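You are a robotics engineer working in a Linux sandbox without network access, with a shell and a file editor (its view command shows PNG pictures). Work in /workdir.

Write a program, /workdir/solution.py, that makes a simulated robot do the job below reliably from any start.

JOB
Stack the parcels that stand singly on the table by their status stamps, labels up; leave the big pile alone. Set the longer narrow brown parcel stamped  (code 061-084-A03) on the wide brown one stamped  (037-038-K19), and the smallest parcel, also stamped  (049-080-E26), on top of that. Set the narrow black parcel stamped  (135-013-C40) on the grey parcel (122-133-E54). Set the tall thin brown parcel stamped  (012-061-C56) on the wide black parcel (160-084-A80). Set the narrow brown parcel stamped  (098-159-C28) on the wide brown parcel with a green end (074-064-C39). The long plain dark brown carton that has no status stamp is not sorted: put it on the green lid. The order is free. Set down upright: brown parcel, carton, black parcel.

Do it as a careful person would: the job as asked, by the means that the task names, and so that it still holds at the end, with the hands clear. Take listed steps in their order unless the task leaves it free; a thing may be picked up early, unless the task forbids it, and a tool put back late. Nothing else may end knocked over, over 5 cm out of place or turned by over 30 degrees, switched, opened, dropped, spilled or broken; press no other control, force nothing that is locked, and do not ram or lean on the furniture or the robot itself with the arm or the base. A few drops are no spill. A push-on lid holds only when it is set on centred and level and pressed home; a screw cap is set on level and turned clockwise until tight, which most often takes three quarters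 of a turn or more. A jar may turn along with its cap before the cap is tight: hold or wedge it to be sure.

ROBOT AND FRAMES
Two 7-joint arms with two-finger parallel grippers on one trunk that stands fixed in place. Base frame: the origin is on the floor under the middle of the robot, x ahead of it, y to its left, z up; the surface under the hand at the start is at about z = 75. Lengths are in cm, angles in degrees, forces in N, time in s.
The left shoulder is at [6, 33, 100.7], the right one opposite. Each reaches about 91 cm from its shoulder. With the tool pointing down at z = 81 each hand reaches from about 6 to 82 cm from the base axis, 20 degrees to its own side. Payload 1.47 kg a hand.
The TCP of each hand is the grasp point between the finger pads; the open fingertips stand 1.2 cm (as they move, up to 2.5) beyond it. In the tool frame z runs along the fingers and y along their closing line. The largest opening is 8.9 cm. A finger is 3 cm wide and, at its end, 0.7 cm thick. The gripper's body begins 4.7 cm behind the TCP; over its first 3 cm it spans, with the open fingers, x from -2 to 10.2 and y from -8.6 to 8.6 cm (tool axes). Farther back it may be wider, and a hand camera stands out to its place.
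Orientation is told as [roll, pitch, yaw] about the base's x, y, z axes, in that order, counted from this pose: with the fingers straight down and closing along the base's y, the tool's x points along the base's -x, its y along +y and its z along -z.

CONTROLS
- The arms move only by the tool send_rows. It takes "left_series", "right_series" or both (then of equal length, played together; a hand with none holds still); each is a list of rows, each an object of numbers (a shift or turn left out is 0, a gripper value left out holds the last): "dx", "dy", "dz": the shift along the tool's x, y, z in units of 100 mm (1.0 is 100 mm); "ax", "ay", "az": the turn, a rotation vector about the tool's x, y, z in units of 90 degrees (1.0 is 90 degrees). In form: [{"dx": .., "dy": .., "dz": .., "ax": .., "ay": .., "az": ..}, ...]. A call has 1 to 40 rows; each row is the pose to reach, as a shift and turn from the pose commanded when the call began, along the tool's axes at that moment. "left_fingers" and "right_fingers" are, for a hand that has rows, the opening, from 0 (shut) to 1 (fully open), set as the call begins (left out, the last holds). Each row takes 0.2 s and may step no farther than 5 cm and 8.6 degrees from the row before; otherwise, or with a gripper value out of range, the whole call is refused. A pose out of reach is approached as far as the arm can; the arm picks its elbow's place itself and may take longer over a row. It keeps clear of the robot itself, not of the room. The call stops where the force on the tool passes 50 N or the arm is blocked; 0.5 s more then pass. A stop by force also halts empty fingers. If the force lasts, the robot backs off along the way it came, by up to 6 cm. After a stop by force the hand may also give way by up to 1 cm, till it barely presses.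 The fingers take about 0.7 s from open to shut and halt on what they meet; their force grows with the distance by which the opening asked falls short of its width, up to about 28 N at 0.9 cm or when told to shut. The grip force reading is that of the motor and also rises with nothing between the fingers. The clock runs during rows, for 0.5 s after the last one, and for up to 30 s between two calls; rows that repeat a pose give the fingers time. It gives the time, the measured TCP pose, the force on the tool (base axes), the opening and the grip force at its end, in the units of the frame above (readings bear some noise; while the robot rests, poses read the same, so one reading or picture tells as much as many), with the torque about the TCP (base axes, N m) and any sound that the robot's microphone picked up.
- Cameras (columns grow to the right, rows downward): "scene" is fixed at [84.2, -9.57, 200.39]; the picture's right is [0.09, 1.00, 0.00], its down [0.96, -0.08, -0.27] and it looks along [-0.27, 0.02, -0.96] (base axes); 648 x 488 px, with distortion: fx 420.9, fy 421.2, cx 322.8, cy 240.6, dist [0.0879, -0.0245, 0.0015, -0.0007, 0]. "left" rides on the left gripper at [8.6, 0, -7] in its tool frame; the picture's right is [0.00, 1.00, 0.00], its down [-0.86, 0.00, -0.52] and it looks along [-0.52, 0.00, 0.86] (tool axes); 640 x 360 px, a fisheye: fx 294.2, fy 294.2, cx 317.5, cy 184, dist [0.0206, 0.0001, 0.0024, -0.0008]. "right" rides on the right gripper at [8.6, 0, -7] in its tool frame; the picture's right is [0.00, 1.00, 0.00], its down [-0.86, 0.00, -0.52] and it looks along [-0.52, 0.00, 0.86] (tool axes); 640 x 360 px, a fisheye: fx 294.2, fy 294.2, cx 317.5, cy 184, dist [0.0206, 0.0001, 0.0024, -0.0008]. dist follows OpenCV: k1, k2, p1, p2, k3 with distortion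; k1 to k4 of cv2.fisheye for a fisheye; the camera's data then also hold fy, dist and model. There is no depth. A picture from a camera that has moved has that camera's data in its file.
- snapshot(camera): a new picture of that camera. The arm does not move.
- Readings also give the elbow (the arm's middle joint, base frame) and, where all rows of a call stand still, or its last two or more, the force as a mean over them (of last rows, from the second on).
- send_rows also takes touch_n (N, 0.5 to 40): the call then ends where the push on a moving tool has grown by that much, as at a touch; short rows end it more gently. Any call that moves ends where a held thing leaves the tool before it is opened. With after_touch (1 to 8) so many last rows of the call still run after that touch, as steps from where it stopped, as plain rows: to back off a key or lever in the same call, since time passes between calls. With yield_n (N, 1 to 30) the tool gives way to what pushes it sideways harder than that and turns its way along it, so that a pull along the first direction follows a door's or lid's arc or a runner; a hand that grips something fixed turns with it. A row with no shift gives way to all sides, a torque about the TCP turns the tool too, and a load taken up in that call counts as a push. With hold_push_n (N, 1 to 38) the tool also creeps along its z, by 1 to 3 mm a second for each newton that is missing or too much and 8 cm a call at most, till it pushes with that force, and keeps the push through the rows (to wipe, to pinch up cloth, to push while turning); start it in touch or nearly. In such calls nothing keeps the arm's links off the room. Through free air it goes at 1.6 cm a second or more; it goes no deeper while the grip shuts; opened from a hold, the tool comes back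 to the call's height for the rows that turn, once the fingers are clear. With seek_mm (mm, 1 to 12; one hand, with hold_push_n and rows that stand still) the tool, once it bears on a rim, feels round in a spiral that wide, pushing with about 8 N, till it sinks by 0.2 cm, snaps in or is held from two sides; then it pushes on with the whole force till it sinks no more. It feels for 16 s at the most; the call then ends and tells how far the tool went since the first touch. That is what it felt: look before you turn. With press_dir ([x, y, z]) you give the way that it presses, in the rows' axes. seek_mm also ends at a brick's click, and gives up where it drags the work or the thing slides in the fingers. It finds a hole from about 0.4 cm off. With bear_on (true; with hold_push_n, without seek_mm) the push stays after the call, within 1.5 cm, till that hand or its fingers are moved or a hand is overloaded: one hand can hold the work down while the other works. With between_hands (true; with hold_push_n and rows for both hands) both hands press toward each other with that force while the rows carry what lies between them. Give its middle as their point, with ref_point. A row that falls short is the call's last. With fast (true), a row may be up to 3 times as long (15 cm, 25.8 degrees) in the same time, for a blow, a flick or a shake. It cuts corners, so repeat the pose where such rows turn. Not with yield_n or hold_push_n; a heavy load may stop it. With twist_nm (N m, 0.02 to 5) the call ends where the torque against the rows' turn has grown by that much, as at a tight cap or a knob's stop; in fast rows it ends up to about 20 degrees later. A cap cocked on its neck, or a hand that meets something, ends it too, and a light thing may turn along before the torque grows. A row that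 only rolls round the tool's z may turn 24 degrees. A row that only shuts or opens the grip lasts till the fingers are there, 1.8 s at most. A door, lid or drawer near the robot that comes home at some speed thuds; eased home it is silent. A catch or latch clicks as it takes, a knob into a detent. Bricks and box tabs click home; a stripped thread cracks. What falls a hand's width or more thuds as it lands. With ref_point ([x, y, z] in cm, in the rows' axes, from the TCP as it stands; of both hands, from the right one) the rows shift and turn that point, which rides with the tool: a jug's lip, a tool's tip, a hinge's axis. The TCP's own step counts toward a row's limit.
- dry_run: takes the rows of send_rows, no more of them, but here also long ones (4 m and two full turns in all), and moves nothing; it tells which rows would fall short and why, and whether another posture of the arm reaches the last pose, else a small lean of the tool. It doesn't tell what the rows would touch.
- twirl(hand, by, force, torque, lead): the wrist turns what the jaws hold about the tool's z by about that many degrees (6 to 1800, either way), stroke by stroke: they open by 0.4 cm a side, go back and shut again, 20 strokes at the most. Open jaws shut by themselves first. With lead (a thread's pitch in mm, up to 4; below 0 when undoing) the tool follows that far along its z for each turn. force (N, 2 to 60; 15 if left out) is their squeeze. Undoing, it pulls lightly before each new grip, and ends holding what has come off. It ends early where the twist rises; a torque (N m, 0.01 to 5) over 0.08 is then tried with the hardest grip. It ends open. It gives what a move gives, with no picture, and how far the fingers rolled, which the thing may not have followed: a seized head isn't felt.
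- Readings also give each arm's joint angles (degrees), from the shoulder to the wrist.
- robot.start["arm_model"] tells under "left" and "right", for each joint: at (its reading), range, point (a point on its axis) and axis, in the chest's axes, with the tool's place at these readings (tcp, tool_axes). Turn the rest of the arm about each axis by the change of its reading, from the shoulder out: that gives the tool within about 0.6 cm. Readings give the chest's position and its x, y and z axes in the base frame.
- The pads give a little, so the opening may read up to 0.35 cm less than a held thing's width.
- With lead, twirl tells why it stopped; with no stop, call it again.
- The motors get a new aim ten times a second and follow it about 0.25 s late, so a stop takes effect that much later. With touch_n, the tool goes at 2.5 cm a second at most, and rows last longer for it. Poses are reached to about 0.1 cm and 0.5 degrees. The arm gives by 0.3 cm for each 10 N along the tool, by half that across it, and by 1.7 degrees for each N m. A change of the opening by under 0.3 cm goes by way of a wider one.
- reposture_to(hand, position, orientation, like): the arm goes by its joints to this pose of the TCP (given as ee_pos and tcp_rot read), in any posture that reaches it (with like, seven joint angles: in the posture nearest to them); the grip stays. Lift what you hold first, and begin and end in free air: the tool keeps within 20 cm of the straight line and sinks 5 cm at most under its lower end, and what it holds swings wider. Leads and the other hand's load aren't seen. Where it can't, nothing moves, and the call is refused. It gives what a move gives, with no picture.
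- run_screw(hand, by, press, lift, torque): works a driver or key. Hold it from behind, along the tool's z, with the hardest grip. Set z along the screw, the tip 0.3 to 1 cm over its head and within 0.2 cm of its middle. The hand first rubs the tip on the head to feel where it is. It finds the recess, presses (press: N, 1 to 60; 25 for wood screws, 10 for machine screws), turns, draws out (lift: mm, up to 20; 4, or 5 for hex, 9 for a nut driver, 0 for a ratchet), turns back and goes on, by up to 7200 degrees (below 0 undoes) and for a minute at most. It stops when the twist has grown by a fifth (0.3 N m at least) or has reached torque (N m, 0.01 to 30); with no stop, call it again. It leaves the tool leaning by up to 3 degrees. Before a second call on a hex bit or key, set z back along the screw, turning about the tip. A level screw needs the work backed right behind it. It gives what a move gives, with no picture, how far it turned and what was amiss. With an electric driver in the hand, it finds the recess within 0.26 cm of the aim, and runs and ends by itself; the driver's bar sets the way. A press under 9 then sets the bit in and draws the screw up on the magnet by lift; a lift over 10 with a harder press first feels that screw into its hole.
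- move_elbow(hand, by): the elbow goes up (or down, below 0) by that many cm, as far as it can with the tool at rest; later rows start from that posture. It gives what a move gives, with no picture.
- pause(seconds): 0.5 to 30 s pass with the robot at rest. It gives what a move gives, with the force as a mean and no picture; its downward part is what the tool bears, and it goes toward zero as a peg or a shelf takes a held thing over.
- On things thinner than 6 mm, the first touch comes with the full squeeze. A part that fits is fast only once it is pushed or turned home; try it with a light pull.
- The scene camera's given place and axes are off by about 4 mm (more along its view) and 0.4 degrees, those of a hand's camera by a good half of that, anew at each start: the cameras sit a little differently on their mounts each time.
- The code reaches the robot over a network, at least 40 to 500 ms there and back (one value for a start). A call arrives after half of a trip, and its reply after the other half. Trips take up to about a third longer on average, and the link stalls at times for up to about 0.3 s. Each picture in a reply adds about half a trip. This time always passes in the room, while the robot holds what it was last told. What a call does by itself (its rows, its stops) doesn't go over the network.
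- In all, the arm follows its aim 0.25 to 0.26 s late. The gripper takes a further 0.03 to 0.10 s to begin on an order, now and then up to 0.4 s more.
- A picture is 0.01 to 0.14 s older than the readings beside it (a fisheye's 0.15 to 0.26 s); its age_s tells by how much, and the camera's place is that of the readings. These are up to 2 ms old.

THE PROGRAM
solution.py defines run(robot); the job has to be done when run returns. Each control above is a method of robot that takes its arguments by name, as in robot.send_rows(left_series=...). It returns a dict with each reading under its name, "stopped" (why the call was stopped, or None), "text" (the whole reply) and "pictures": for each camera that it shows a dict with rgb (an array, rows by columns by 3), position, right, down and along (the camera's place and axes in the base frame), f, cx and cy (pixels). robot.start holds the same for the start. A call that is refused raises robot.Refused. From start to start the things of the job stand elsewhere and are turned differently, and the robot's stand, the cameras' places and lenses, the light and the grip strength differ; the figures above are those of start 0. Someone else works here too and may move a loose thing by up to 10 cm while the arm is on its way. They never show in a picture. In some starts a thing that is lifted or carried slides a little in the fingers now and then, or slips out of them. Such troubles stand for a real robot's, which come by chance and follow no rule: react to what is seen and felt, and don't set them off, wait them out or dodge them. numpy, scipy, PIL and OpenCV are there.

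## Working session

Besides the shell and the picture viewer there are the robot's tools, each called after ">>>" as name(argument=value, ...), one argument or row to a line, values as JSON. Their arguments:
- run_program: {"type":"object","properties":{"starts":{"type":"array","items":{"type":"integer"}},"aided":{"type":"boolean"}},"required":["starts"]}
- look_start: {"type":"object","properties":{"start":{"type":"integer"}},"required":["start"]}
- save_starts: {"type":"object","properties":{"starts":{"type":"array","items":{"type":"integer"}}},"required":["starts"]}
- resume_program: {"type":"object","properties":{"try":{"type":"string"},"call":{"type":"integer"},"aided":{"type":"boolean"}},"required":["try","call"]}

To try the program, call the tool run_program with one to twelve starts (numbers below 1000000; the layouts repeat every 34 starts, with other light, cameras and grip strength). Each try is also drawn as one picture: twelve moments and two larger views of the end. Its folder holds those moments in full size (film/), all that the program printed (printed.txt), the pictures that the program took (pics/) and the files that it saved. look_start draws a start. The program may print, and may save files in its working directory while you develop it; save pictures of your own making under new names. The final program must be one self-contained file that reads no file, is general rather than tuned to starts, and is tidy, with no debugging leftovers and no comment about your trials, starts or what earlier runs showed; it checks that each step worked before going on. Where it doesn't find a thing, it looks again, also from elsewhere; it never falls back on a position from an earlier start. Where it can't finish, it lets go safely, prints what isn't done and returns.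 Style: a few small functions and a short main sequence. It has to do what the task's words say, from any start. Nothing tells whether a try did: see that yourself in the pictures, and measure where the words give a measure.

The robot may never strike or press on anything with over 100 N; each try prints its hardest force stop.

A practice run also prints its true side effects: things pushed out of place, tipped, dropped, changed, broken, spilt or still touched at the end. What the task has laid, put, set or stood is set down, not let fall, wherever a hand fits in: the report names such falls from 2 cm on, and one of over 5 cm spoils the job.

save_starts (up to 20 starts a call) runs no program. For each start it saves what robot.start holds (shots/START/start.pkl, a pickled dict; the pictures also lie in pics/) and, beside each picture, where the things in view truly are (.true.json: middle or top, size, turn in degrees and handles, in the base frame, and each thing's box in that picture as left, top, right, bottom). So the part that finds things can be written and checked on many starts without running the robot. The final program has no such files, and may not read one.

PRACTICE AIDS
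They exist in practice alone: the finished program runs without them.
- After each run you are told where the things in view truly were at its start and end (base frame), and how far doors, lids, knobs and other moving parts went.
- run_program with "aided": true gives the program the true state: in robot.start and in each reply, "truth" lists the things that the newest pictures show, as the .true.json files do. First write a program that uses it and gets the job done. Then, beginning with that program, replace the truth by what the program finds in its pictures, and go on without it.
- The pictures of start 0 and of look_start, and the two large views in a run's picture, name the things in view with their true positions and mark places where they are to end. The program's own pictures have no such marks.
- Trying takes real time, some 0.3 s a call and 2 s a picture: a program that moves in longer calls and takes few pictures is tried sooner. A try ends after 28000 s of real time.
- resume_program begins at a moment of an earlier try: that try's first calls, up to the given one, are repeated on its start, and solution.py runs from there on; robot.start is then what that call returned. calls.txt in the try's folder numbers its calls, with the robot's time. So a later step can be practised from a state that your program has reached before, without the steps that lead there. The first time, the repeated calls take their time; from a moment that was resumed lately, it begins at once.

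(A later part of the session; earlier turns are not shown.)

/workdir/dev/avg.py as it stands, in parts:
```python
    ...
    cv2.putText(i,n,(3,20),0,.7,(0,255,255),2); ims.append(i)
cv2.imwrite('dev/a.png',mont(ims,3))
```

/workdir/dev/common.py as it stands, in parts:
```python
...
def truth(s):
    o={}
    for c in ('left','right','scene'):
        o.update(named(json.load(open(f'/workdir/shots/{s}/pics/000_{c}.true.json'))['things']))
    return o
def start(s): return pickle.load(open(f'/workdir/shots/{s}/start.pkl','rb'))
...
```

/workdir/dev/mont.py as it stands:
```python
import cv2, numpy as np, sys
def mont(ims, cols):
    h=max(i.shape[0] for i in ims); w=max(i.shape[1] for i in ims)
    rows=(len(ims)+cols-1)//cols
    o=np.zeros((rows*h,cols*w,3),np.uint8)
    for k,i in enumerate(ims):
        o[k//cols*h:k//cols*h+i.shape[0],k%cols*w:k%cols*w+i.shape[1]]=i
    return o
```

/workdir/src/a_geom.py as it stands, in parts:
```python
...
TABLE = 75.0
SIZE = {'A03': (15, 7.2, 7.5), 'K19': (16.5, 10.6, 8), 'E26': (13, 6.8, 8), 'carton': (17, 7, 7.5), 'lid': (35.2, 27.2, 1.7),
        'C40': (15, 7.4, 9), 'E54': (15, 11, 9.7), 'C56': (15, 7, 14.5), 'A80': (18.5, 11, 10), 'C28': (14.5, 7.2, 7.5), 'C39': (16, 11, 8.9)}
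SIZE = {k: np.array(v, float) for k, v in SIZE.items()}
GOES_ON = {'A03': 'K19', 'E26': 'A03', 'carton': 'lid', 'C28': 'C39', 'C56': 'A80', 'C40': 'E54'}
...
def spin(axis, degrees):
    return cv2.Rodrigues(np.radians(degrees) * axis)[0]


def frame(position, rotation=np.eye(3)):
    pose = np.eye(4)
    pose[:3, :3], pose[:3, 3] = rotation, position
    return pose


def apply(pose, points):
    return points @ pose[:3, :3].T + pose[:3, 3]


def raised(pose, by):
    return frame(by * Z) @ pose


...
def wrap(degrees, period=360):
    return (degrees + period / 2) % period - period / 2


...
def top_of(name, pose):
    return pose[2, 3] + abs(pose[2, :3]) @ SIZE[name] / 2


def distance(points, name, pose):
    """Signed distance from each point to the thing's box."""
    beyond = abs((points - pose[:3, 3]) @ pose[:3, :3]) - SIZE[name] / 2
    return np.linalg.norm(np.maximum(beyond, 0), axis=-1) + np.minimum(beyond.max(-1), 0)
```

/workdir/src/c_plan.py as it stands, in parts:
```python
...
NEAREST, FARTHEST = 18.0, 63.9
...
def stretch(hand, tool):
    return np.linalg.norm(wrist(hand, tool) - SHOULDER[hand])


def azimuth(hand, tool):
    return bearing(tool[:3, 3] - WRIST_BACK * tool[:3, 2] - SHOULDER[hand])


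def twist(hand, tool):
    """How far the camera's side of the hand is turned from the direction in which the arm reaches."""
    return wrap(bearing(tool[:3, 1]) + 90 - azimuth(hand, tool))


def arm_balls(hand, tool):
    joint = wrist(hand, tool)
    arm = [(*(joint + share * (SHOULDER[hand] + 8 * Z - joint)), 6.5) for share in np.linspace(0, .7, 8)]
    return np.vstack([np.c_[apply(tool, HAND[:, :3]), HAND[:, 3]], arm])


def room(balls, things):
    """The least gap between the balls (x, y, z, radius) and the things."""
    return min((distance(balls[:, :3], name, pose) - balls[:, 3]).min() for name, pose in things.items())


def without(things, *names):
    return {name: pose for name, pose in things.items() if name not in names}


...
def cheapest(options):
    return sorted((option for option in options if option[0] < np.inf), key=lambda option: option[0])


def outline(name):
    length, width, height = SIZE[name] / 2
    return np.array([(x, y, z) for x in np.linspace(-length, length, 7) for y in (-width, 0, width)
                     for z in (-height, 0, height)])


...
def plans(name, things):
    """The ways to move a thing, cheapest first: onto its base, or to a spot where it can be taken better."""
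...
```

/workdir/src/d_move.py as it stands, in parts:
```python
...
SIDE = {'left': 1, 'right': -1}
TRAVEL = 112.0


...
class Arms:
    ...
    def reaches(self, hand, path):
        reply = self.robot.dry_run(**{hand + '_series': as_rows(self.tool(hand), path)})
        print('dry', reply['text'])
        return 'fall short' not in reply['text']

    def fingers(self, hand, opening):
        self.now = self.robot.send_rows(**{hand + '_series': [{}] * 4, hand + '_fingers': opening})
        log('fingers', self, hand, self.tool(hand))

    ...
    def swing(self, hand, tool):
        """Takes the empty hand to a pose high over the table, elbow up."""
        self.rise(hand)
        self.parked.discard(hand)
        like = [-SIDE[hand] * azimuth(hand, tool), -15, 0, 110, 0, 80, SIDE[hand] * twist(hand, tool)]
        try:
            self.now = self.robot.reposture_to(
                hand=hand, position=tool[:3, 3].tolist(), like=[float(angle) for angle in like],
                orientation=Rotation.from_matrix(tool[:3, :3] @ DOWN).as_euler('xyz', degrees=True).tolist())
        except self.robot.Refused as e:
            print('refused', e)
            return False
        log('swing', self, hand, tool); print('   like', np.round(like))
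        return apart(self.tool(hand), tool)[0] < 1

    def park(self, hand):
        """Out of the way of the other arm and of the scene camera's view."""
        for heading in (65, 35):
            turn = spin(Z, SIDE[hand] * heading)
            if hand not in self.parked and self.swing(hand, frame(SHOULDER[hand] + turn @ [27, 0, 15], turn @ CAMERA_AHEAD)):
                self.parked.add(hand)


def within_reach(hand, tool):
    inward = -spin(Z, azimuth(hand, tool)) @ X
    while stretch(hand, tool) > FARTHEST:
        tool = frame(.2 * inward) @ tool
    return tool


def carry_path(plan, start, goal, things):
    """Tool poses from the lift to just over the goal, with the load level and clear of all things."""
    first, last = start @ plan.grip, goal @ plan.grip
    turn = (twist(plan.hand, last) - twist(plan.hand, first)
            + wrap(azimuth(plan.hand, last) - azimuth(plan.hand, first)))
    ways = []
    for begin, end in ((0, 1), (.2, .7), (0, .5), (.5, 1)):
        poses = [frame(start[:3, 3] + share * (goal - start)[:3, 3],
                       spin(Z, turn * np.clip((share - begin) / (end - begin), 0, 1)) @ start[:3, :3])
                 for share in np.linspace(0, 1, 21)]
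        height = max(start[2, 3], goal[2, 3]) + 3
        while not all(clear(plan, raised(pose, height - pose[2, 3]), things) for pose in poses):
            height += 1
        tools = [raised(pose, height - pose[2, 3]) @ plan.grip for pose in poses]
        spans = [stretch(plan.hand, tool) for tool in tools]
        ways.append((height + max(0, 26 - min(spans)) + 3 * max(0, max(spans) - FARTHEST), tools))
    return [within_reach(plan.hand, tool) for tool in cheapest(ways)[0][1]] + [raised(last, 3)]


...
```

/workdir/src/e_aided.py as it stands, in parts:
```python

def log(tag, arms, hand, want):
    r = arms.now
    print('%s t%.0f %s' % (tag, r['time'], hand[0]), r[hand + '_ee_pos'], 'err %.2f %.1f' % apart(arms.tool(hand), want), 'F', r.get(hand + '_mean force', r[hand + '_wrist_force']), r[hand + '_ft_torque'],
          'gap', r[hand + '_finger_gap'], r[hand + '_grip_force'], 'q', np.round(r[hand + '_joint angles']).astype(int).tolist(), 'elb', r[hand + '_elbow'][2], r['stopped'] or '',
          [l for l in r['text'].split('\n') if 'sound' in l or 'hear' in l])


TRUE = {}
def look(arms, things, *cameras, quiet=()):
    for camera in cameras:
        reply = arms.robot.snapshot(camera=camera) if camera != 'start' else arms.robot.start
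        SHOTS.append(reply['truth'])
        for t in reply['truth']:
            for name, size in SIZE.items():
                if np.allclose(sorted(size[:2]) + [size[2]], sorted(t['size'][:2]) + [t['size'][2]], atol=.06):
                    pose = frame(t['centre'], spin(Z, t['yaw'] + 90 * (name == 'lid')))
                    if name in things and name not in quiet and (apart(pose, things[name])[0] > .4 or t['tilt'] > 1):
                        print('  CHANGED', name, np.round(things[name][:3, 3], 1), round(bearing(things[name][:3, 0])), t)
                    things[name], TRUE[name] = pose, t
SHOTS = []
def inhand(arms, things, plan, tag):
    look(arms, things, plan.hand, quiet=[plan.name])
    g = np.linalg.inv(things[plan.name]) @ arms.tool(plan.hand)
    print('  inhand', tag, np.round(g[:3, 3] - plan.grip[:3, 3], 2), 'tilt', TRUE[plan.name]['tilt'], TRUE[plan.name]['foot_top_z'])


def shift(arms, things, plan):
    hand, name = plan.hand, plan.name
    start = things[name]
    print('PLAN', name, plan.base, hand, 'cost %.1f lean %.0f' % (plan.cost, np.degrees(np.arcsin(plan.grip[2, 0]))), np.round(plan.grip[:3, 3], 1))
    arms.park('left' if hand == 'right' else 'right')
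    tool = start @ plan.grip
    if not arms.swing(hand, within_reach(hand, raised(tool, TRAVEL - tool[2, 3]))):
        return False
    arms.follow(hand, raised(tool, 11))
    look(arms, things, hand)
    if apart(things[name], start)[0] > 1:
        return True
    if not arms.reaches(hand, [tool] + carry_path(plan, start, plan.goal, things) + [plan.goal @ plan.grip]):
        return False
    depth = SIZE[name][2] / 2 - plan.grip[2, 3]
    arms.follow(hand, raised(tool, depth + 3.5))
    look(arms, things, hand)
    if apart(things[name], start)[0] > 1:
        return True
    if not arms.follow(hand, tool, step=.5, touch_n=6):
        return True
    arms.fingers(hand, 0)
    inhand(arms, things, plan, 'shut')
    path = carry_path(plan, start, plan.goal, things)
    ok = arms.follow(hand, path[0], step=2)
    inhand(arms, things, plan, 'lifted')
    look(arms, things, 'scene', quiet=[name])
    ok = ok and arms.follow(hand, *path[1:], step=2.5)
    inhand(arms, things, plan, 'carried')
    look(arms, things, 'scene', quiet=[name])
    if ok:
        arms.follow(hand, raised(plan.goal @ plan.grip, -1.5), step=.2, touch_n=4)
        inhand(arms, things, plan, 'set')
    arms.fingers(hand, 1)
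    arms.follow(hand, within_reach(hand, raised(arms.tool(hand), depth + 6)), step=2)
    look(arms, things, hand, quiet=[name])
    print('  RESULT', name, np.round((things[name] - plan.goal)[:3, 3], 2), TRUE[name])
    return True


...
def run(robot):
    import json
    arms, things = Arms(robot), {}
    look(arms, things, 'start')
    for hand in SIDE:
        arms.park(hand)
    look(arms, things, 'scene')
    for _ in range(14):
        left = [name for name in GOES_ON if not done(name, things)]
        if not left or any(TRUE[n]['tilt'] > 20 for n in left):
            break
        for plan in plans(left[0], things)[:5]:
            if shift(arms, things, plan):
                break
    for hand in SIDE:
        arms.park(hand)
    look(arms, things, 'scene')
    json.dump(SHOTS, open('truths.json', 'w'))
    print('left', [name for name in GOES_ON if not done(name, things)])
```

```bash
cd /workdir && python - <<'EOF'
import re
s=open('src/d_move.py').read()
i=s.index('def carry_path')
s=s[:i]+'''def gaps_beside(name, pose, things):
    """For each other thing, the level distance to this one's outline, whatever their heights."""
    points = apply(pose, outline(name))
    return np.array([distance(np.c_[points[:, :2], np.full(len(points), other[2, 3])], key, other).min() for key, other in things.items()])


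def route(plan, start, things, bow, turning):
    """A way for the load, as (cost, tool poses): low, yet clear of all things even if the load sags in the fingers."""
    others, first, last = without(things, plan.name), start @ plan.grip, plan.goal @ plan.grip
    turn = twist(plan.hand, last) - twist(plan.hand, first) + wrap(azimuth(plan.hand, last) - azimuth(plan.hand, first))
    shares, chord = np.linspace(0, 1, 21), (plan.goal - start)[:3, 3] * [1, 1, 0]
    places = start[:3, 3] + np.outer(shares, chord) + np.outer(bow * np.sin(np.pi * shares), np.cross(Z, chord))
    poses = [frame(place, spin(Z, turn * share) @ start[:3, :3]) for place, share in zip(places, np.interp(shares, turning, (0, 1)))]
    gaps = np.array([gaps_beside(plan.name, pose, others) for pose in poses])
    tops = np.array([top_of(name, pose) for name, pose in others.items()])
    floor = start[2, 3] - SIZE[plan.name][2] / 2
    lifts = np.where(gaps < 2.5, tops, TABLE).max(1) + SAG - floor
    lifts[0] = max(lifts[0], SAG)
    for k, pose in enumerate(poses):
        while room(arm_balls(plan.hand, raised(pose, lifts[k]) @ plan.grip), others) < 1:
            lifts[k] += 1
    lifts = (lifts - 2 * np.maximum(0, abs(np.subtract.outer(range(21), range(21))) - 1)).max(1)
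    tools = [raised(pose, lift) @ plan.grip for pose, lift in zip(poses, lifts)]
    spans = np.array([stretch(plan.hand, tool) for tool in tools])
    area = cv2.convexHull(np.float32([pose[:2, 3] for pose in things.values()] + [start[:2, 3]]))
    outside = np.array([max(0, -cv2.pointPolygonTest(area, place[:2], True)) for place in places])
    risks = lifts / 15 + 3 * ((gaps < 0) & (tops > TABLE + 3)).any(1) + outside ** 2 / 8
    rows = [max(far, angle / 2) for far, angle in map(apart, tools, tools[1:])]
    cost = risks[1:] @ rows + 4 * max(0, 26 - spans.min()) + 15 * max(0, spans.max() - FARTHEST)
    return cost, [within_reach(plan.hand, tool) for tool in tools]


def carry_path(plan, start, things):
    """Tool poses from the lift to over the goal, as far as possible over bare table."""
    ways = itertools.product((0, -.15, .15, -.3, .3, -.5, .5), ((0, 1), (0, .4), (.3, .7), (.6, 1)))
    return cheapest(route(plan, start, things, *way) for way in ways)[0][1]
'''
s=s.replace("TRAVEL = 112.0","TRAVEL = 112.0\nSAG = 5.5")
s=s.replace("print('dry', reply['text'])","note('dry', reply['text'])").replace("print('   like', np.round(like))","note('   like', np.round(like))")
open('src/d_move.py','w').write(s)
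s=open('src/e_aided.py').read()
s=s.replace("def log(tag","LOG = []\ndef note(*a):\n    LOG.append(' '.join(map(str, a)))\n\ndef log(tag").replace("    print('%s t%.0f","    note('%s t%.0f").replace("print('  inhand'","note('  inhand'").replace("print('PLAN'","note('PLAN'").replace("print('  CHANGED'","note('  CHANGED'")
s=s.replace("carry_path(plan, start, plan.goal, things) + [plan.goal @ plan.grip]):","path + [plan.goal @ plan.grip]):").replace("    if not arms.reaches","    path = carry_path(plan, start, things)\n    if not arms.reaches").replace("    path = carry_path(plan, start, plan.goal, things)\n","")
s=s.replace("    inhand(arms, things, plan, 'shut')\n","").replace("    look(arms, things, 'scene', quiet=[name])\n","").replace("        inhand(arms, things, plan, 'set')\n","")
s=s.replace("    print('  RESULT', name, np.round((things[name] - plan.goal)[:3, 3], 2), TRUE[name])","""    note('  RESULT', name, np.round((things[name] - plan.goal)[:3, 3], 2), TRUE[name])
    if not ok:
        arms.park(hand)
        look(arms, things, 'scene')
        print('SLIP', name, 'moved', np.round((things[name] - start)[:3, 3], 1), 'tilt', TRUE[name]['tilt'], TRUE[name]['foot_top_z'])""")
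s=s.replace("    json.dump(SHOTS","    open('log.txt', 'w').write('\\n'.join(LOG))\n    json.dump(SHOTS")
s=s.replace("range(14)","range(18)")
open('src/e_aided.py','w').write(s)
EOF
cat src/a_geom.py src/c_plan.py src/d_move.py src/e_aided.py > solution.py
cat > dev/routetest.py <<'EOF'
import sys,time; sys.path.insert(0,'dev'); sys.path.insert(0,'.')
from common import *
from solution import *
from mont import mont
ims=[]
for s in map(int,sys.argv[1:]):
    T=truth(s); things={n:frame(t['centre'],spin(Z,t['yaw']+90*(n=='lid'))) for n,t in T.items()}
    im=np.full((450,600,3),255,np.uint8); px=lambda p:(int(300-p[1]*4.2),int(490-p[0]*4.2))
    def box(n,p,c,t=1): cv2.polylines(im,[np.array([px(apply(p,SIZE[n]*[i,j,0]/2)) for i,j in((1,1),(1,-1),(-1,-1),(-1,1))])],True,c,t)
    for n,p in things.items(): box(n,p,(0,0,0),2); cv2.putText(im,n,px(p[:3,3]),0,.4,(0,0,0))
    for k,n in enumerate(GOES_ON):
        c=[(0,0,255),(0,160,0),(255,0,0),(0,150,200),(200,0,200),(200,150,0)][k]
        for _ in range(2):
            p=plans(n,things)[0]; t0=time.time(); path=carry_path(p,things[n],things)
            P=[t@np.linalg.inv(p.grip) for t in path]
            for q in P[::2]: box(n,q,c)
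            print(s,n,p.hand,p.base,'%.1fs'%(time.time()-t0),[int(q[2,3]-SIZE[n][2]/2-75) for q in P])
            things[n]=p.goal
            if p.base: break
    ims.append(im)
cv2.imwrite('dev/a.png',mont(ims,3))
EOF
python dev/routetest.py 0 1 2 3 4 5
```

```text
0 A03 right K19 0.6s [5, 7, 7, 7, 7, 7, 7, 7, 9, 11, 13, 13, 13, 13, 13, 13, 13, 13, 13, 13, 13]
0 E26 right A03 0.6s [13, 15, 15, 15, 15, 14, 14, 14, 14, 14, 14, 12, 13, 15, 17, 19, 21, 21, 21, 21, 21]
0 carton right lid 0.6s [12, 14, 14, 14, 14, 14, 15, 15, 15, 15, 15, 15, 15, 13, 11, 9, 7, 7, 7, 7, 7]
0 C28 right C39 0.6s [5, 5, 6, 8, 10, 12, 14, 14, 14, 14, 14, 14, 14, 14, 14, 14, 14, 14, 14, 14, 14]
0 C56 left A80 0.6s [14, 14, 14, 14, 14, 14, 14, 13, 15, 15, 15, 15, 15, 15, 15, 15, 15, 15, 15, 15, 15]
0 C40 right E54 0.6s [5, 5, 5, 5, 5, 5, 5, 5, 7, 9, 11, 13, 15, 15, 15, 15, 15, 15, 15, 15, 15]
1 A03 right K19 0.6s [5, 5, 5, 5, 7, 9, 11, 13, 13, 13, 13, 13, 13, 13, 13, 13, 13, 15, 15, 15, 15]
1 E26 right A03 0.6s [12, 14, 15, 15, 15, 15, 15, 15, 15, 15, 15, 15, 17, 19, 21, 21, 21, 21, 21, 21, 21]
1 carton right lid 0.6s [13, 15, 15, 15, 15, 15, 13, 11, 9, 7, 5, 5, 5, 7, 7, 7, 7, 7, 7, 7, 7]
1 C28 right C39 0.6s [5, 5, 5, 5, 5, 6, 8, 10, 12, 14, 14, 14, 14, 14, 14, 14, 14, 14, 14, 14, 14]
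1 C56 right A80 0.4s [10, 12, 14, 14, 14, 14, 14, 14, 14, 14, 15, 15, 15, 15, 15, 15, 15, 15, 15, 15, 15]
1 C40 right E54 0.4s [5, 5, 5, 5, 5, 5, 5, 5, 7, 9, 11, 13, 15, 15, 15, 15, 15, 15, 15, 15, 15]
2 A03 right K19 0.4s [5, 5, 7, 7, 7, 9, 11, 13, 13, 13, 13, 13, 13, 13, 13, 13, 13, 13, 13, 13, 13]
2 E26 right A03 0.5s [5, 5, 7, 9, 11, 13, 15, 15, 15, 15, 15, 15, 15, 17, 19, 21, 21, 21, 21, 21, 21]
2 carton right lid 0.6s [5, 5, 5, 5, 7, 7, 7, 7, 7, 9, 11, 13, 15, 15, 15, 15, 13, 11, 9, 7, 7]
2 C28 left C39 0.6s [5, 5, 6, 8, 10, 12, 14, 14, 14, 14, 14, 14, 14, 14, 14, 14, 14, 14, 14, 14, 14]
2 C56 left A80 0.5s [5, 5, 5, 5, 5, 5, 5, 5, 7, 9, 11, 13, 15, 15, 15, 15, 15, 15, 15, 15, 15]
2 C40 left E54 0.6s [13, 15, 15, 15, 15, 15, 15, 15, 15, 15, 15, 15, 15, 15, 15, 15, 15, 15, 15, 15, 15]
3 A03 right K19 0.7s [5, 5, 5, 5, 7, 7, 7, 7, 7, 7, 7, 7, 7, 9, 11, 13, 13, 13, 13, 13, 13]
3 E26 right A03 0.7s [17, 19, 19, 19, 19, 19, 19, 19, 19, 19, 17, 15, 17, 19, 21, 21, 21, 21, 21, 21, 21]
3 carton right lid 0.6s [10, 12, 14, 14, 14, 14, 14, 12, 10, 8, 6, 7, 7, 7, 7, 7, 7, 7, 7, 7, 7]
3 C28 left C39 0.7s [5, 5, 6, 8, 10, 12, 14, 14, 14, 14, 14, 14, 14, 14, 14, 14, 14, 14, 14, 14, 14]
3 C56 left A80 0.7s [10, 12, 14, 14, 14, 14, 14, 12, 10, 8, 7, 9, 11, 13, 15, 15, 15, 15, 15, 15, 15]
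3 C40 right E54 0.6s [5, 5, 5, 5, 5, 7, 9, 11, 13, 15, 15, 15, 15, 15, 15, 15, 15, 15, 15, 15, 15]
4 A03 right K19 0.7s [15, 15, 15, 15, 15, 15, 15, 13, 11, 9, 11, 13, 13, 13, 13, 13, 13, 13, 13, 13, 13]
4 E26 right A03 0.6s [12, 14, 14, 15, 15, 15, 15, 15, 15, 15, 15, 15, 17, 19, 21, 21, 21, 21, 21, 21, 21]
4 carton right lid 0.6s [5, 5, 5, 5, 5, 5, 5, 5, 7, 7, 7, 7, 7, 7, 7, 7, 7, 7, 7, 7, 7]
4 C28 left C39 0.6s [12, 14, 14, 14, 14, 14, 14, 14, 14, 14, 14, 14, 14, 14, 14, 14, 14, 14, 14, 14, 14]
4 C56 right A80 0.6s [5, 5, 5, 5, 5, 5, 7, 9, 11, 13, 15, 15, 15, 15, 15, 15, 15, 15, 15, 15, 15]
4 C40 right E54 0.6s [5, 5, 5, 5, 7, 9, 11, 13, 15, 15, 15, 15, 15, 15, 15, 15, 15, 15, 15, 15, 15]
5 A03 right None 0.5s [15, 15, 15, 15, 15, 15, 15, 15, 15, 15, 15, 15, 15, 15, 15, 15, 15, 15, 15, 15, 13]
5 A03 left K19 0.5s [15, 15, 15, 15, 15, 15, 15, 15, 15, 15, 15, 15, 13, 11, 11, 13, 15, 15, 15, 15, 15]
5 E26 right None 0.5s [19, 19, 19, 19, 19, 19, 19, 19, 19, 19, 19, 17, 15, 14, 14, 14, 14, 14, 14, 14, 14]
5 E26 left A03 0.6s [14, 14, 15, 15, 15, 15, 15, 15, 15, 15, 15, 13, 15, 17, 19, 21, 21, 21, 21, 21, 21]
5 carton right None 0.5s [5, 5, 5, 5, 5, 5, 5, 5, 5, 5, 5, 5, 5, 5, 5, 5, 5, 5, 5, 5, 5]
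5 carton right lid 0.5s [7, 9, 11, 13, 15, 15, 15, 15, 15, 15, 15, 15, 15, 15, 15, 15, 13, 11, 9, 7, 7]
5 C28 left C39 0.4s [5, 5, 7, 9, 11, 13, 15, 15, 15, 15, 15, 15, 15, 15, 15, 15, 15, 15, 15, 15, 14]
5 C56 left A80 0.5s [15, 15, 15, 15, 15, 15, 15, 15, 15, 15, 15, 15, 15, 15, 15, 15, 15, 15, 15, 15, 15]
5 C40 right E54 0.4s [5, 5, 5, 7, 9, 11, 13, 15, 15, 15, 15, 15, 15, 15, 15, 15, 15, 15, 15, 15, 15]
```

View /workdir/dev/a.png

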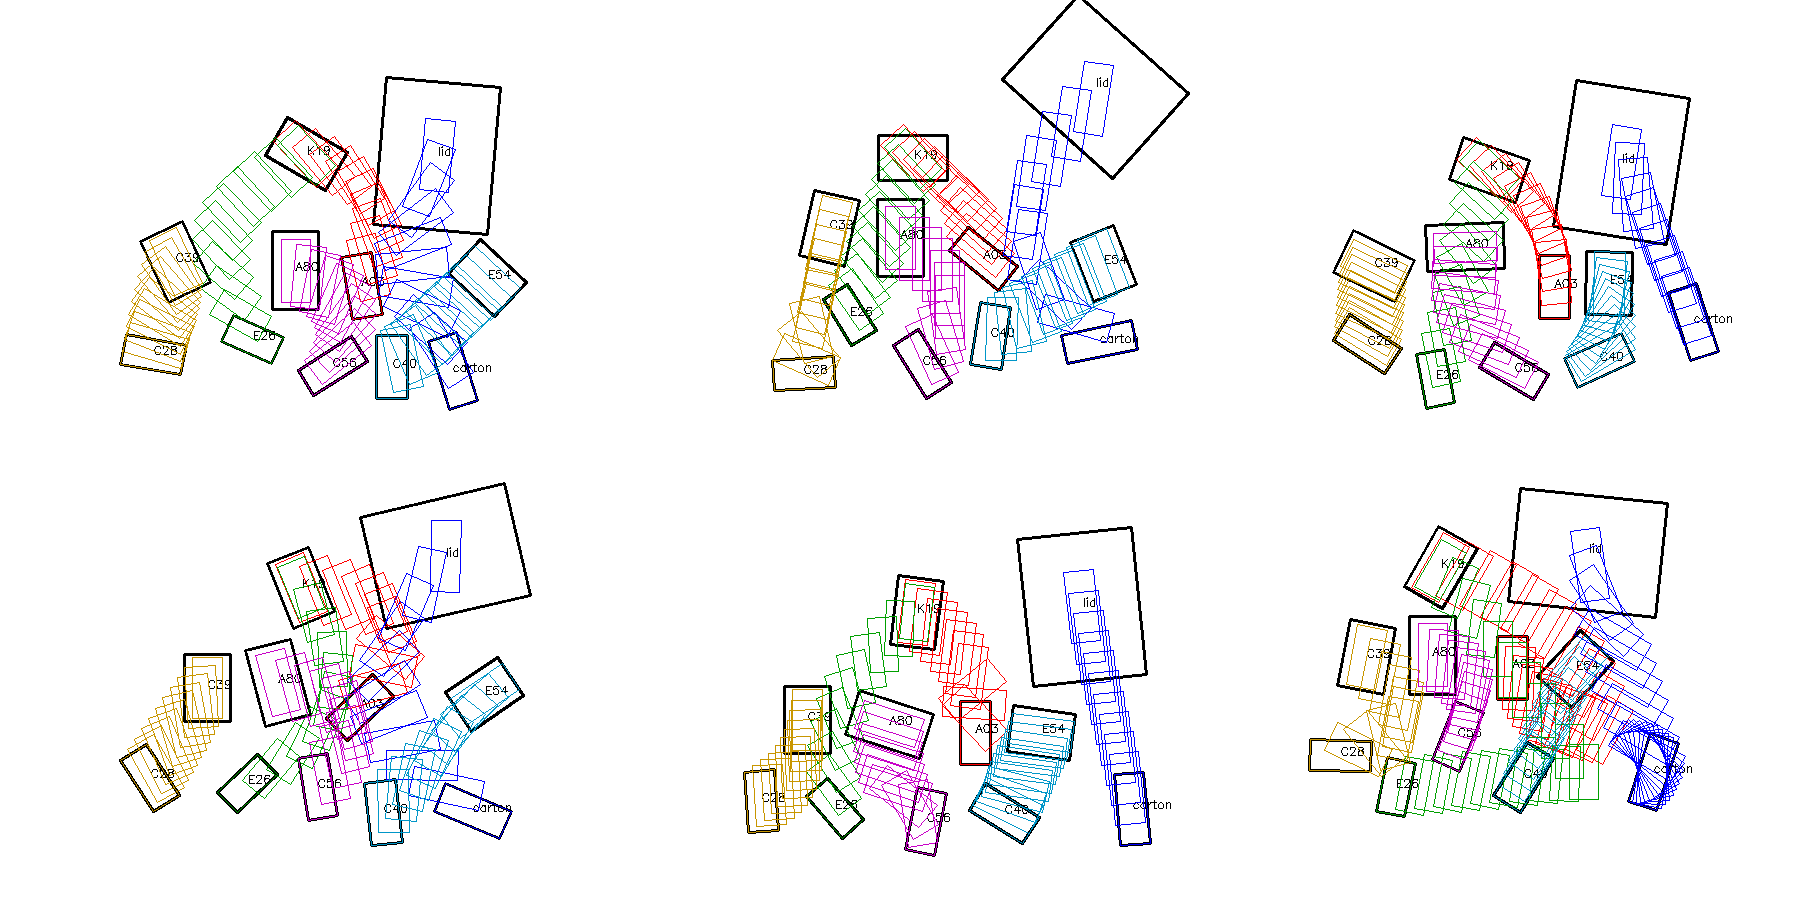

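>>> run_program(
  starts=[34,35,36,37,38,39,40,41,42,43,44,45],
  aided=true,
)

```text
start 34: the program ran to its end; ended at 240 s after 109 calls; force stops 0; side effects: none; picture: runs/008_start34/film.png
truly, at the start (base frame, cm): parcel middle [48.6, -14.7, 78.7], turned -170.0 degrees; parcel middle [80.0, -1.5, 79.0], turned -120.0 degrees; parcel middle [35.9, 11.3, 79.0], turned -114.0 degrees; small carton middle [28.3, -36.4, 78.7], turned 17.0 degrees; storage bin lid middle [79.6, -32.7, 75.8], turned 85.0 degrees; parcel middle [29.2, -22.0, 79.5], turned 0.0 degrees; parcel middle [50.4, -44.6, 79.8], turned -133.0 degrees; parcel middle [29.5, -7.8, 82.2], turned -58.0 degrees; parcel middle [52.2, 1.0, 80.0], turned 0.0 degrees; parcel middle [32.2, 34.9, 78.7], turned 80.0 degrees; parcel middle [54.3, 29.6, 79.4], turned 25.0 degrees
truly, at the end (base frame, cm): parcel middle [80.0, -1.6, 86.7], turned -137.0 degrees; parcel middle [80.0, -1.5, 79.0], turned -120.0 degrees; parcel middle [79.8, -1.6, 94.5], turned -137.0 degrees; small carton middle [79.8, -32.7, 80.4], turned 175.0 degrees; storage bin lid middle [79.6, -32.7, 75.8], turned 85.0 degrees; parcel middle [50.2, -44.7, 89.2], turned 47.0 degrees; parcel middle [50.4, -44.6, 79.8], turned -133.0 degrees; parcel middle [52.3, 0.8, 92.2], turned 0.0 degrees; parcel middle [52.2, 1.0, 80.0], turned 0.0 degrees; parcel middle [54.3, 29.6, 87.6], turned 25.0 degrees; parcel middle [54.3, 29.6, 79.4], turned 25.0 degrees; parcel middle [60.1, 67.2, 114.4], turned -97.0 degrees
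left []

start 35: the program ran to its end; ended at 226 s after 121 calls; force stops 0; side effects: none; picture: runs/008_start35/film.png
truly, at the start (base frame, cm): parcel middle [55.1, -19.8, 78.7], turned 51.0 degrees; parcel middle [79.0, -3.1, 79.0], turned -90.0 degrees; parcel middle [41.6, 12.0, 79.0], turned 32.0 degrees; small carton middle [35.2, -47.5, 78.7], turned 102.0 degrees; storage bin lid middle [96.1, -46.5, 75.8], turned -42.0 degrees; parcel middle [36.6, -21.6, 79.5], turned 171.0 degrees; parcel middle [53.9, -48.4, 79.8], turned -159.0 degrees; parcel middle [30.0, -5.4, 82.2], turned 32.0 degrees; parcel middle [60.0, -0.1, 80.0], turned 0.0 degrees; parcel middle [27.7, 22.9, 78.7], turned 93.0 degrees; parcel middle [62.3, 16.7, 79.4], turned 167.0 degrees
truly, at the end (base frame, cm): parcel middle [79.0, -3.1, 86.7], turned 42.0 degrees; parcel middle [79.0, -3.1, 79.0], turned -90.0 degrees; parcel middle [79.0, -3.1, 94.5], turned 42.0 degrees; small carton middle [93.2, -46.0, 80.4], turned -9.0 degrees; storage bin lid middle [96.1, -46.5, 75.8], turned -42.0 degrees; parcel middle [53.9, -48.4, 89.2], turned -159.0 degrees; parcel middle [53.9, -48.4, 79.8], turned -159.0 degrees; parcel middle [60.0, -0.1, 92.2], turned 0.0 degrees; parcel middle [60.0, -0.1, 80.0], turned 0.0 degrees; parcel middle [62.4, 16.6, 87.6], turned -13.0 degrees; parcel middle [62.3, 16.7, 79.4], turned 167.0 degrees
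left []

start 36: the program ran to its end; ended at 247 s after 115 calls; force stops 0; side effects: none; picture: runs/008_start36/film.png
truly, at the start (base frame, cm): parcel middle [48.3, -13.0, 78.7], turned 0.0 degrees; parcel middle [76.2, 2.5, 79.0], turned 71.0 degrees; parcel middle [26.5, 15.3, 79.0], turned -169.0 degrees; small carton middle [40.0, -46.1, 78.7], turned -162.0 degrees; storage bin lid middle [78.0, -28.9, 75.8], turned 81.0 degrees; parcel middle [30.9, -23.7, 79.5], turned 114.0 degrees; parcel middle [49.2, -26.0, 79.8], turned 179.0 degrees; parcel middle [28.3, -3.4, 82.2], turned 59.0 degrees; parcel middle [57.8, 8.3, 80.0], turned -88.0 degrees; parcel middle [34.7, 31.6, 78.7], turned -123.0 degrees; parcel middle [53.3, 30.0, 79.4], turned -116.0 degrees
truly, at the end (base frame, cm): parcel middle [76.3, 2.5, 86.7], turned 47.0 degrees; parcel middle [76.2, 2.5, 79.0], turned 71.0 degrees; parcel middle [76.4, 2.6, 94.5], turned 47.0 degrees; small carton middle [78.1, -28.9, 80.4], turned 171.0 degrees; storage bin lid middle [78.0, -28.9, 75.8], turned 81.0 degrees; parcel middle [49.1, -26.1, 89.2], turned 179.0 degrees; parcel middle [49.2, -26.0, 79.8], turned 179.0 degrees; parcel middle [57.7, 8.4, 92.2], turned 92.0 degrees; parcel middle [57.8, 8.3, 80.0], turned -88.0 degrees; parcel middle [53.4, 30.1, 87.6], turned -116.0 degrees; parcel middle [53.3, 30.0, 79.4], turned -116.0 degrees
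left []

start 37: the program ran to its end; ended at 221 s after 110 calls; force stops 0; side effects: none; picture: runs/008_start37/film.png
truly, at the start (base frame, cm): parcel middle [55.4, -14.3, 78.7], turned -46.0 degrees; parcel middle [83.9, -0.3, 79.0], turned -158.0 degrees; parcel middle [37.3, 12.5, 79.0], turned 134.0 degrees; small carton middle [30.6, -41.1, 78.7], turned -113.0 degrees; storage bin lid middle [91.4, -34.7, 75.8], turned 13.0 degrees; parcel middle [30.3, -19.9, 79.5], turned -172.0 degrees; parcel middle [58.5, -44.0, 79.8], turned 125.0 degrees; parcel middle [36.4, -4.2, 82.2], turned 9.0 degrees; parcel middle [61.3, 5.2, 80.0], turned -165.0 degrees; parcel middle [38.6, 35.7, 78.7], turned 33.0 degrees; parcel middle [60.0, 22.0, 79.4], turned 0.0 degrees
truly, at the end (base frame, cm): parcel middle [84.0, -0.3, 86.7], turned -157.0 degrees; parcel middle [83.9, -0.3, 79.0], turned -158.0 degrees; parcel middle [84.0, -0.3, 94.5], turned -157.0 degrees; small carton middle [91.5, -34.8, 80.4], turned -1.0 degrees; storage bin lid middle [91.4, -34.7, 75.8], turned 13.0 degrees; parcel middle [58.4, -43.9, 89.2], turned 124.0 degrees; parcel middle [58.5, -44.0, 79.8], turned 125.0 degrees; parcel middle [61.3, 5.2, 92.2], turned 15.0 degrees; parcel middle [61.3, 5.2, 80.0], turned -165.0 degrees; parcel middle [60.0, 22.0, 87.6], turned 0.0 degrees; parcel middle [60.0, 22.0, 79.4], turned 0.0 degrees
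left []

start 38: the program ran to its end; ended at 257 s after 111 calls; force stops 0; side effects: none; picture: runs/008_start38/film.png
truly, at the start (base frame, cm): parcel middle [49.3, -18.0, 78.7], turned 0.0 degrees; parcel middle [77.9, -4.0, 79.0], turned 173.0 degrees; parcel middle [31.4, 15.5, 79.0], turned -139.0 degrees; small carton middle [31.2, -55.3, 78.7], turned -175.0 degrees; storage bin lid middle [79.3, -43.4, 75.8], turned -84.0 degrees; parcel middle [30.1, -24.8, 79.5], turned 58.0 degrees; parcel middle [49.3, -33.7, 79.8], turned 82.0 degrees; parcel middle [28.2, -6.2, 82.2], turned 169.0 degrees; parcel middle [51.4, 2.5, 80.0], turned -108.0 degrees; parcel middle [33.0, 33.0, 78.7], turned 4.0 degrees; parcel middle [52.3, 22.0, 79.4], turned 0.0 degrees
truly, at the end (base frame, cm): parcel middle [77.8, -4.0, 86.7], turned 173.0 degrees; parcel middle [77.9, -4.0, 79.0], turned 173.0 degrees; parcel middle [77.9, -3.9, 94.5], turned 173.0 degrees; small carton middle [79.5, -43.5, 80.4], turned -174.0 degrees; storage bin lid middle [79.3, -43.4, 75.8], turned -84.0 degrees; parcel middle [49.2, -33.8, 89.2], turned 82.0 degrees; parcel middle [49.3, -33.7, 79.8], turned 82.0 degrees; parcel middle [51.4, 2.4, 92.2], turned -109.0 degrees; parcel middle [51.4, 2.5, 80.0], turned -108.0 degrees; parcel middle [52.4, 22.0, 87.6], turned 0.0 degrees; parcel middle [52.3, 22.0, 79.4], turned 0.0 degrees; parcel middle [60.1, 67.2, 114.4], turned -97.0 degrees
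left []

start 39: the program ran to its end; ended at 395 s after 186 calls; force stops 0; side effects: none; picture: runs/008_start39/film.png
truly, at the start (base frame, cm): parcel middle [64.8, -3.0, 78.7], turned 0.0 degrees; parcel middle [88.7, 14.1, 79.0], turned 150.0 degrees; parcel middle [36.4, 24.8, 79.0], turned -11.0 degrees; small carton middle [39.9, -36.6, 78.7], turned -18.0 degrees; storage bin lid middle [92.2, -21.0, 75.8], turned -6.0 degrees; parcel middle [38.7, -5.6, 79.5], turned 148.0 degrees; parcel middle [64.5, -18.0, 79.8], turned 137.0 degrees; parcel middle [48.5, 10.1, 82.2], turned -22.0 degrees; parcel middle [67.8, 16.0, 80.0], turned 0.0 degrees; parcel middle [43.9, 38.0, 78.7], turned -91.0 degrees; parcel middle [67.3, 31.7, 79.4], turned -11.0 degrees
truly, at the end (base frame, cm): parcel middle [88.9, 14.0, 86.7], turned -30.0 degrees; parcel middle [88.7, 14.1, 79.0], turned 150.0 degrees; parcel middle [88.9, 14.0, 94.5], turned -29.0 degrees; small carton middle [89.1, -21.4, 80.4], turned 8.0 degrees; storage bin lid middle [92.2, -21.0, 75.8], turned -6.0 degrees; parcel middle [64.5, -18.0, 89.2], turned 137.0 degrees; parcel middle [64.5, -18.0, 79.8], turned 137.0 degrees; parcel middle [68.0, 16.0, 92.2], turned 0.0 degrees; parcel middle [67.8, 16.0, 80.0], turned 0.0 degrees; parcel middle [67.3, 31.7, 87.6], turned 169.0 degrees; parcel middle [67.3, 31.7, 79.4], turned -11.0 degrees
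SLIP carton moved [ 2.3 -0.5  0. ] tilt 0 [75.0, 82.5]
left []

start 40: the program ran to its end; ended at 321 s after 154 calls; force stops 0; side effects: none; picture: runs/008_start40/film.png
truly, at the start (base frame, cm): parcel middle [47.6, -13.0, 78.7], turned 0.0 degrees; parcel middle [75.7, 6.2, 79.0], turned 125.0 degrees; parcel middle [29.4, 16.4, 79.0], turned -11.0 degrees; small carton middle [43.3, -46.2, 78.7], turned 162.0 degrees; storage bin lid middle [87.6, -33.7, 75.8], turned 174.0 degrees; parcel middle [31.9, -25.0, 79.5], turned 90.0 degrees; parcel middle [47.6, -33.0, 79.8], turned 0.0 degrees; parcel middle [25.9, 1.4, 82.2], turned -68.0 degrees; parcel middle [49.3, 9.0, 80.0], turned 129.0 degrees; parcel middle [29.7, 29.8, 78.7], turned -27.0 degrees; parcel middle [50.6, 27.0, 79.4], turned 0.0 degrees
truly, at the end (base frame, cm): parcel middle [75.9, 5.9, 86.7], turned -55.0 degrees; parcel middle [75.7, 6.2, 79.0], turned 125.0 degrees; parcel middle [75.8, 5.8, 94.5], turned 125.0 degrees; small carton middle [87.7, -33.8, 80.4], turned -171.0 degrees; storage bin lid middle [87.6, -33.7, 75.8], turned 174.0 degrees; parcel middle [47.8, -33.1, 89.2], turned 0.0 degrees; parcel middle [47.6, -33.0, 79.8], turned 0.0 degrees; parcel middle [49.1, 9.1, 92.2], turned -51.0 degrees; parcel middle [49.3, 9.0, 80.0], turned 129.0 degrees; parcel middle [50.7, 26.9, 87.6], turned -180.0 degrees; parcel middle [50.6, 27.0, 79.4], turned 0.0 degrees
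SLIP C40 moved [1.9 0.9 0. ] tilt 0 [75.0, 84.0]
left []

start 41: the program ran to its end; ended at 261 s after 134 calls; force stops 0; side effects: none; picture: runs/008_start41/film.png
truly, at the start (base frame, cm): parcel middle [54.1, -20.3, 78.7], turned 82.0 degrees; parcel middle [79.3, -1.9, 79.0], turned -92.0 degrees; parcel middle [35.3, 5.2, 79.0], turned 99.0 degrees; small carton middle [41.5, -43.1, 78.7], turned -94.0 degrees; storage bin lid middle [85.6, -36.2, 75.8], turned -96.0 degrees; parcel middle [42.0, -23.8, 79.5], turned -72.0 degrees; parcel middle [55.4, -42.9, 79.8], turned 111.0 degrees; parcel middle [28.7, -12.3, 82.2], turned 78.0 degrees; parcel middle [59.0, -0.2, 80.0], turned -36.0 degrees; parcel middle [33.3, 29.5, 78.7], turned -143.0 degrees; parcel middle [57.8, 25.7, 79.4], turned 77.0 degrees
truly, at the end (base frame, cm): parcel middle [79.4, -1.8, 86.7], turned 43.0 degrees; parcel middle [79.3, -1.9, 79.0], turned -92.0 degrees; parcel middle [79.5, -1.7, 94.5], turned -137.0 degrees; small carton middle [85.7, -36.4, 80.4], turned 174.0 degrees; storage bin lid middle [85.6, -36.2, 75.8], turned -96.0 degrees; parcel middle [55.3, -42.8, 89.2], turned -69.0 degrees; parcel middle [55.4, -42.9, 79.8], turned 111.0 degrees; parcel middle [58.9, -0.2, 92.2], turned 144.0 degrees; parcel middle [59.0, -0.2, 80.0], turned -36.0 degrees; parcel middle [57.8, 25.6, 87.6], turned -102.0 degrees; parcel middle [57.8, 25.7, 79.4], turned 77.0 degrees
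SLIP A03 moved [0.1 0.1 0. ] tilt 0 [75.0, 82.5]
left []

start 42: the program ran to its end; ended at 251 s after 135 calls; force stops 0; side effects: none; picture: runs/008_start42/film.png
truly, at the start (base frame, cm): parcel middle [53.4, -18.0, 78.7], turned 0.0 degrees; parcel middle [77.2, -4.2, 79.0], turned 125.0 degrees; parcel middle [40.1, 18.1, 79.0], turned -6.0 degrees; small carton middle [37.3, -47.2, 78.7], turned -116.0 degrees; storage bin lid middle [89.1, -44.0, 75.8], turned 69.0 degrees; parcel middle [37.9, -25.0, 79.5], turned 78.0 degrees; parcel middle [54.3, -32.9, 79.8], turned -69.0 degrees; parcel middle [34.9, -6.5, 82.2], turned 61.0 degrees; parcel middle [58.1, 1.4, 80.0], turned -75.0 degrees; parcel middle [38.4, 30.1, 78.7], turned -164.0 degrees; parcel middle [68.3, 25.2, 79.4], turned -72.0 degrees
truly, at the end (base frame, cm): parcel middle [77.8, -5.2, 86.7], turned -55.0 degrees; parcel middle [77.2, -4.2, 79.0], turned 125.0 degrees; parcel middle [77.6, -4.9, 94.5], turned -55.0 degrees; small carton middle [86.1, -43.6, 80.4], turned 159.0 degrees; storage bin lid middle [89.1, -44.0, 75.8], turned 69.0 degrees; parcel middle [54.2, -32.6, 89.2], turned -69.0 degrees; parcel middle [54.3, -32.9, 79.8], turned -69.0 degrees; parcel middle [58.0, 1.5, 92.2], turned 105.0 degrees; parcel middle [58.1, 1.4, 80.0], turned -75.0 degrees; parcel middle [68.3, 25.2, 87.6], turned 108.0 degrees; parcel middle [68.3, 25.2, 79.4], turned -72.0 degrees
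left []

start 43: the program ran to its end; ended at 305 s after 168 calls; force stops 0; side effects: none; picture: runs/008_start43/film.png
truly, at the start (base frame, cm): parcel middle [57.0, -25.7, 78.7], turned 0.0 degrees; parcel middle [87.0, -10.5, 79.0], turned -11.0 degrees; parcel middle [42.8, 1.5, 79.0], turned 19.0 degrees; small carton middle [35.9, -56.2, 78.7], turned 71.0 degrees; storage bin lid middle [97.3, -57.1, 75.8], turned -70.0 degrees; parcel middle [37.9, -35.0, 79.5], turned -74.0 degrees; parcel middle [54.6, -41.4, 79.8], turned 56.0 degrees; parcel middle [33.9, -19.4, 82.2], turned 14.0 degrees; parcel middle [65.6, -4.7, 80.0], turned -156.0 degrees; parcel middle [38.1, 18.2, 78.7], turned 109.0 degrees; parcel middle [63.0, 12.1, 79.4], turned 171.0 degrees
truly, at the end (base frame, cm): parcel middle [86.9, -10.5, 86.7], turned -4.0 degrees; parcel middle [87.0, -10.5, 79.0], turned -11.0 degrees; parcel middle [86.9, -10.5, 94.5], turned -4.0 degrees; small carton middle [91.6, -55.6, 80.4], turned -15.0 degrees; storage bin lid middle [97.3, -57.1, 75.8], turned -70.0 degrees; parcel middle [54.6, -41.5, 89.2], turned 56.0 degrees; parcel middle [54.6, -41.4, 79.8], turned 56.0 degrees; parcel middle [65.7, -4.7, 92.2], turned 24.0 degrees; parcel middle [65.6, -4.7, 80.0], turned -156.0 degrees; parcel middle [63.1, 12.0, 87.6], turned 171.0 degrees; parcel middle [63.0, 12.1, 79.4], turned 171.0 degrees; parcel middle [60.1, 52.2, 114.4], turned -97.0 degrees; parcel middle [60.9, 53.9, 105.4], turned -86.0 degrees
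SLIP A03 moved [ 4.9 -6.   0. ] tilt 0 [75.0, 82.5]
SLIP C40 moved [0.1 0.  0. ] tilt 0 [75.0, 84.0]
left []

start 44: the program ran to its end; ended at 246 s after 113 calls; force stops 0; side effects: none; picture: runs/008_start44/film.png
truly, at the start (base frame, cm): parcel middle [54.0, -2.0, 78.7], turned 13.0 degrees; parcel middle [81.9, 7.9, 79.0], turned -140.0 degrees; parcel middle [33.6, 19.0, 79.0], turned -154.0 degrees; small carton middle [41.7, -26.2, 78.7], turned -87.0 degrees; storage bin lid middle [85.7, -28.3, 75.8], turned 108.0 degrees; parcel middle [32.9, -12.0, 79.5], turned 0.0 degrees; parcel middle [53.7, -19.4, 79.8], turned -95.0 degrees; parcel middle [34.9, 3.2, 82.2], turned -68.0 degrees; parcel middle [55.9, 11.0, 80.0], turned 0.0 degrees; parcel middle [35.7, 38.7, 78.7], turned -73.0 degrees; parcel middle [63.5, 26.7, 79.4], turned 83.0 degrees
truly, at the end (base frame, cm): parcel middle [81.8, 7.8, 86.7], turned 1.0 degrees; parcel middle [81.9, 7.9, 79.0], turned -140.0 degrees; parcel middle [81.9, 7.7, 94.5], turned 1.0 degrees; small carton middle [85.8, -28.3, 80.4], turned -162.0 degrees; storage bin lid middle [85.7, -28.3, 75.8], turned 108.0 degrees; parcel middle [53.7, -19.4, 89.2], turned 85.0 degrees; parcel middle [53.7, -19.4, 79.8], turned -95.0 degrees; parcel middle [56.0, 10.8, 92.2], turned 1.0 degrees; parcel middle [55.9, 11.0, 80.0], turned 0.0 degrees; parcel middle [63.5, 26.8, 87.6], turned 83.0 degrees; parcel middle [63.5, 26.7, 79.4], turned 83.0 degrees
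left []

start 45: the program ran to its end; ended at 230 s after 111 calls; force stops 0; side effects: none; picture: runs/008_start45/film.png
truly, at the start (base frame, cm): parcel middle [64.8, -13.3, 78.7], turned 175.0 degrees; parcel middle [88.6, -2.0, 79.0], turned -90.0 degrees; parcel middle [41.6, 11.7, 79.0], turned 109.0 degrees; small carton middle [42.7, -51.5, 78.7], turned 0.0 degrees; storage bin lid middle [93.9, -36.0, 75.8], turned -176.0 degrees; parcel middle [49.8, -24.4, 79.5], turned 0.0 degrees; parcel middle [51.8, -39.4, 79.8], turned 0.0 degrees; parcel middle [34.9, -8.5, 82.2], turned -138.0 degrees; parcel middle [69.6, 1.0, 80.0], turned 0.0 degrees; parcel middle [39.5, 29.6, 78.7], turned -129.0 degrees; parcel middle [68.9, 20.0, 79.4], turned -174.0 degrees
truly, at the end (base frame, cm): parcel middle [88.5, -2.2, 86.7], turned -150.0 degrees; parcel middle [88.6, -2.0, 79.0], turned -90.0 degrees; parcel middle [87.7, -2.5, 94.5], turned 29.0 degrees; small carton middle [91.0, -35.9, 80.4], turned -2.0 degrees; storage bin lid middle [93.9, -36.0, 75.8], turned -176.0 degrees; parcel middle [51.8, -39.4, 89.2], turned 0.0 degrees; parcel middle [51.8, -39.4, 79.8], turned 0.0 degrees; parcel middle [69.6, 0.9, 92.2], turned 0.0 degrees; parcel middle [69.6, 1.0, 80.0], turned 0.0 degrees; parcel middle [68.9, 20.1, 87.6], turned -174.0 degrees; parcel middle [68.9, 20.0, 79.4], turned -174.0 degrees
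left []
```

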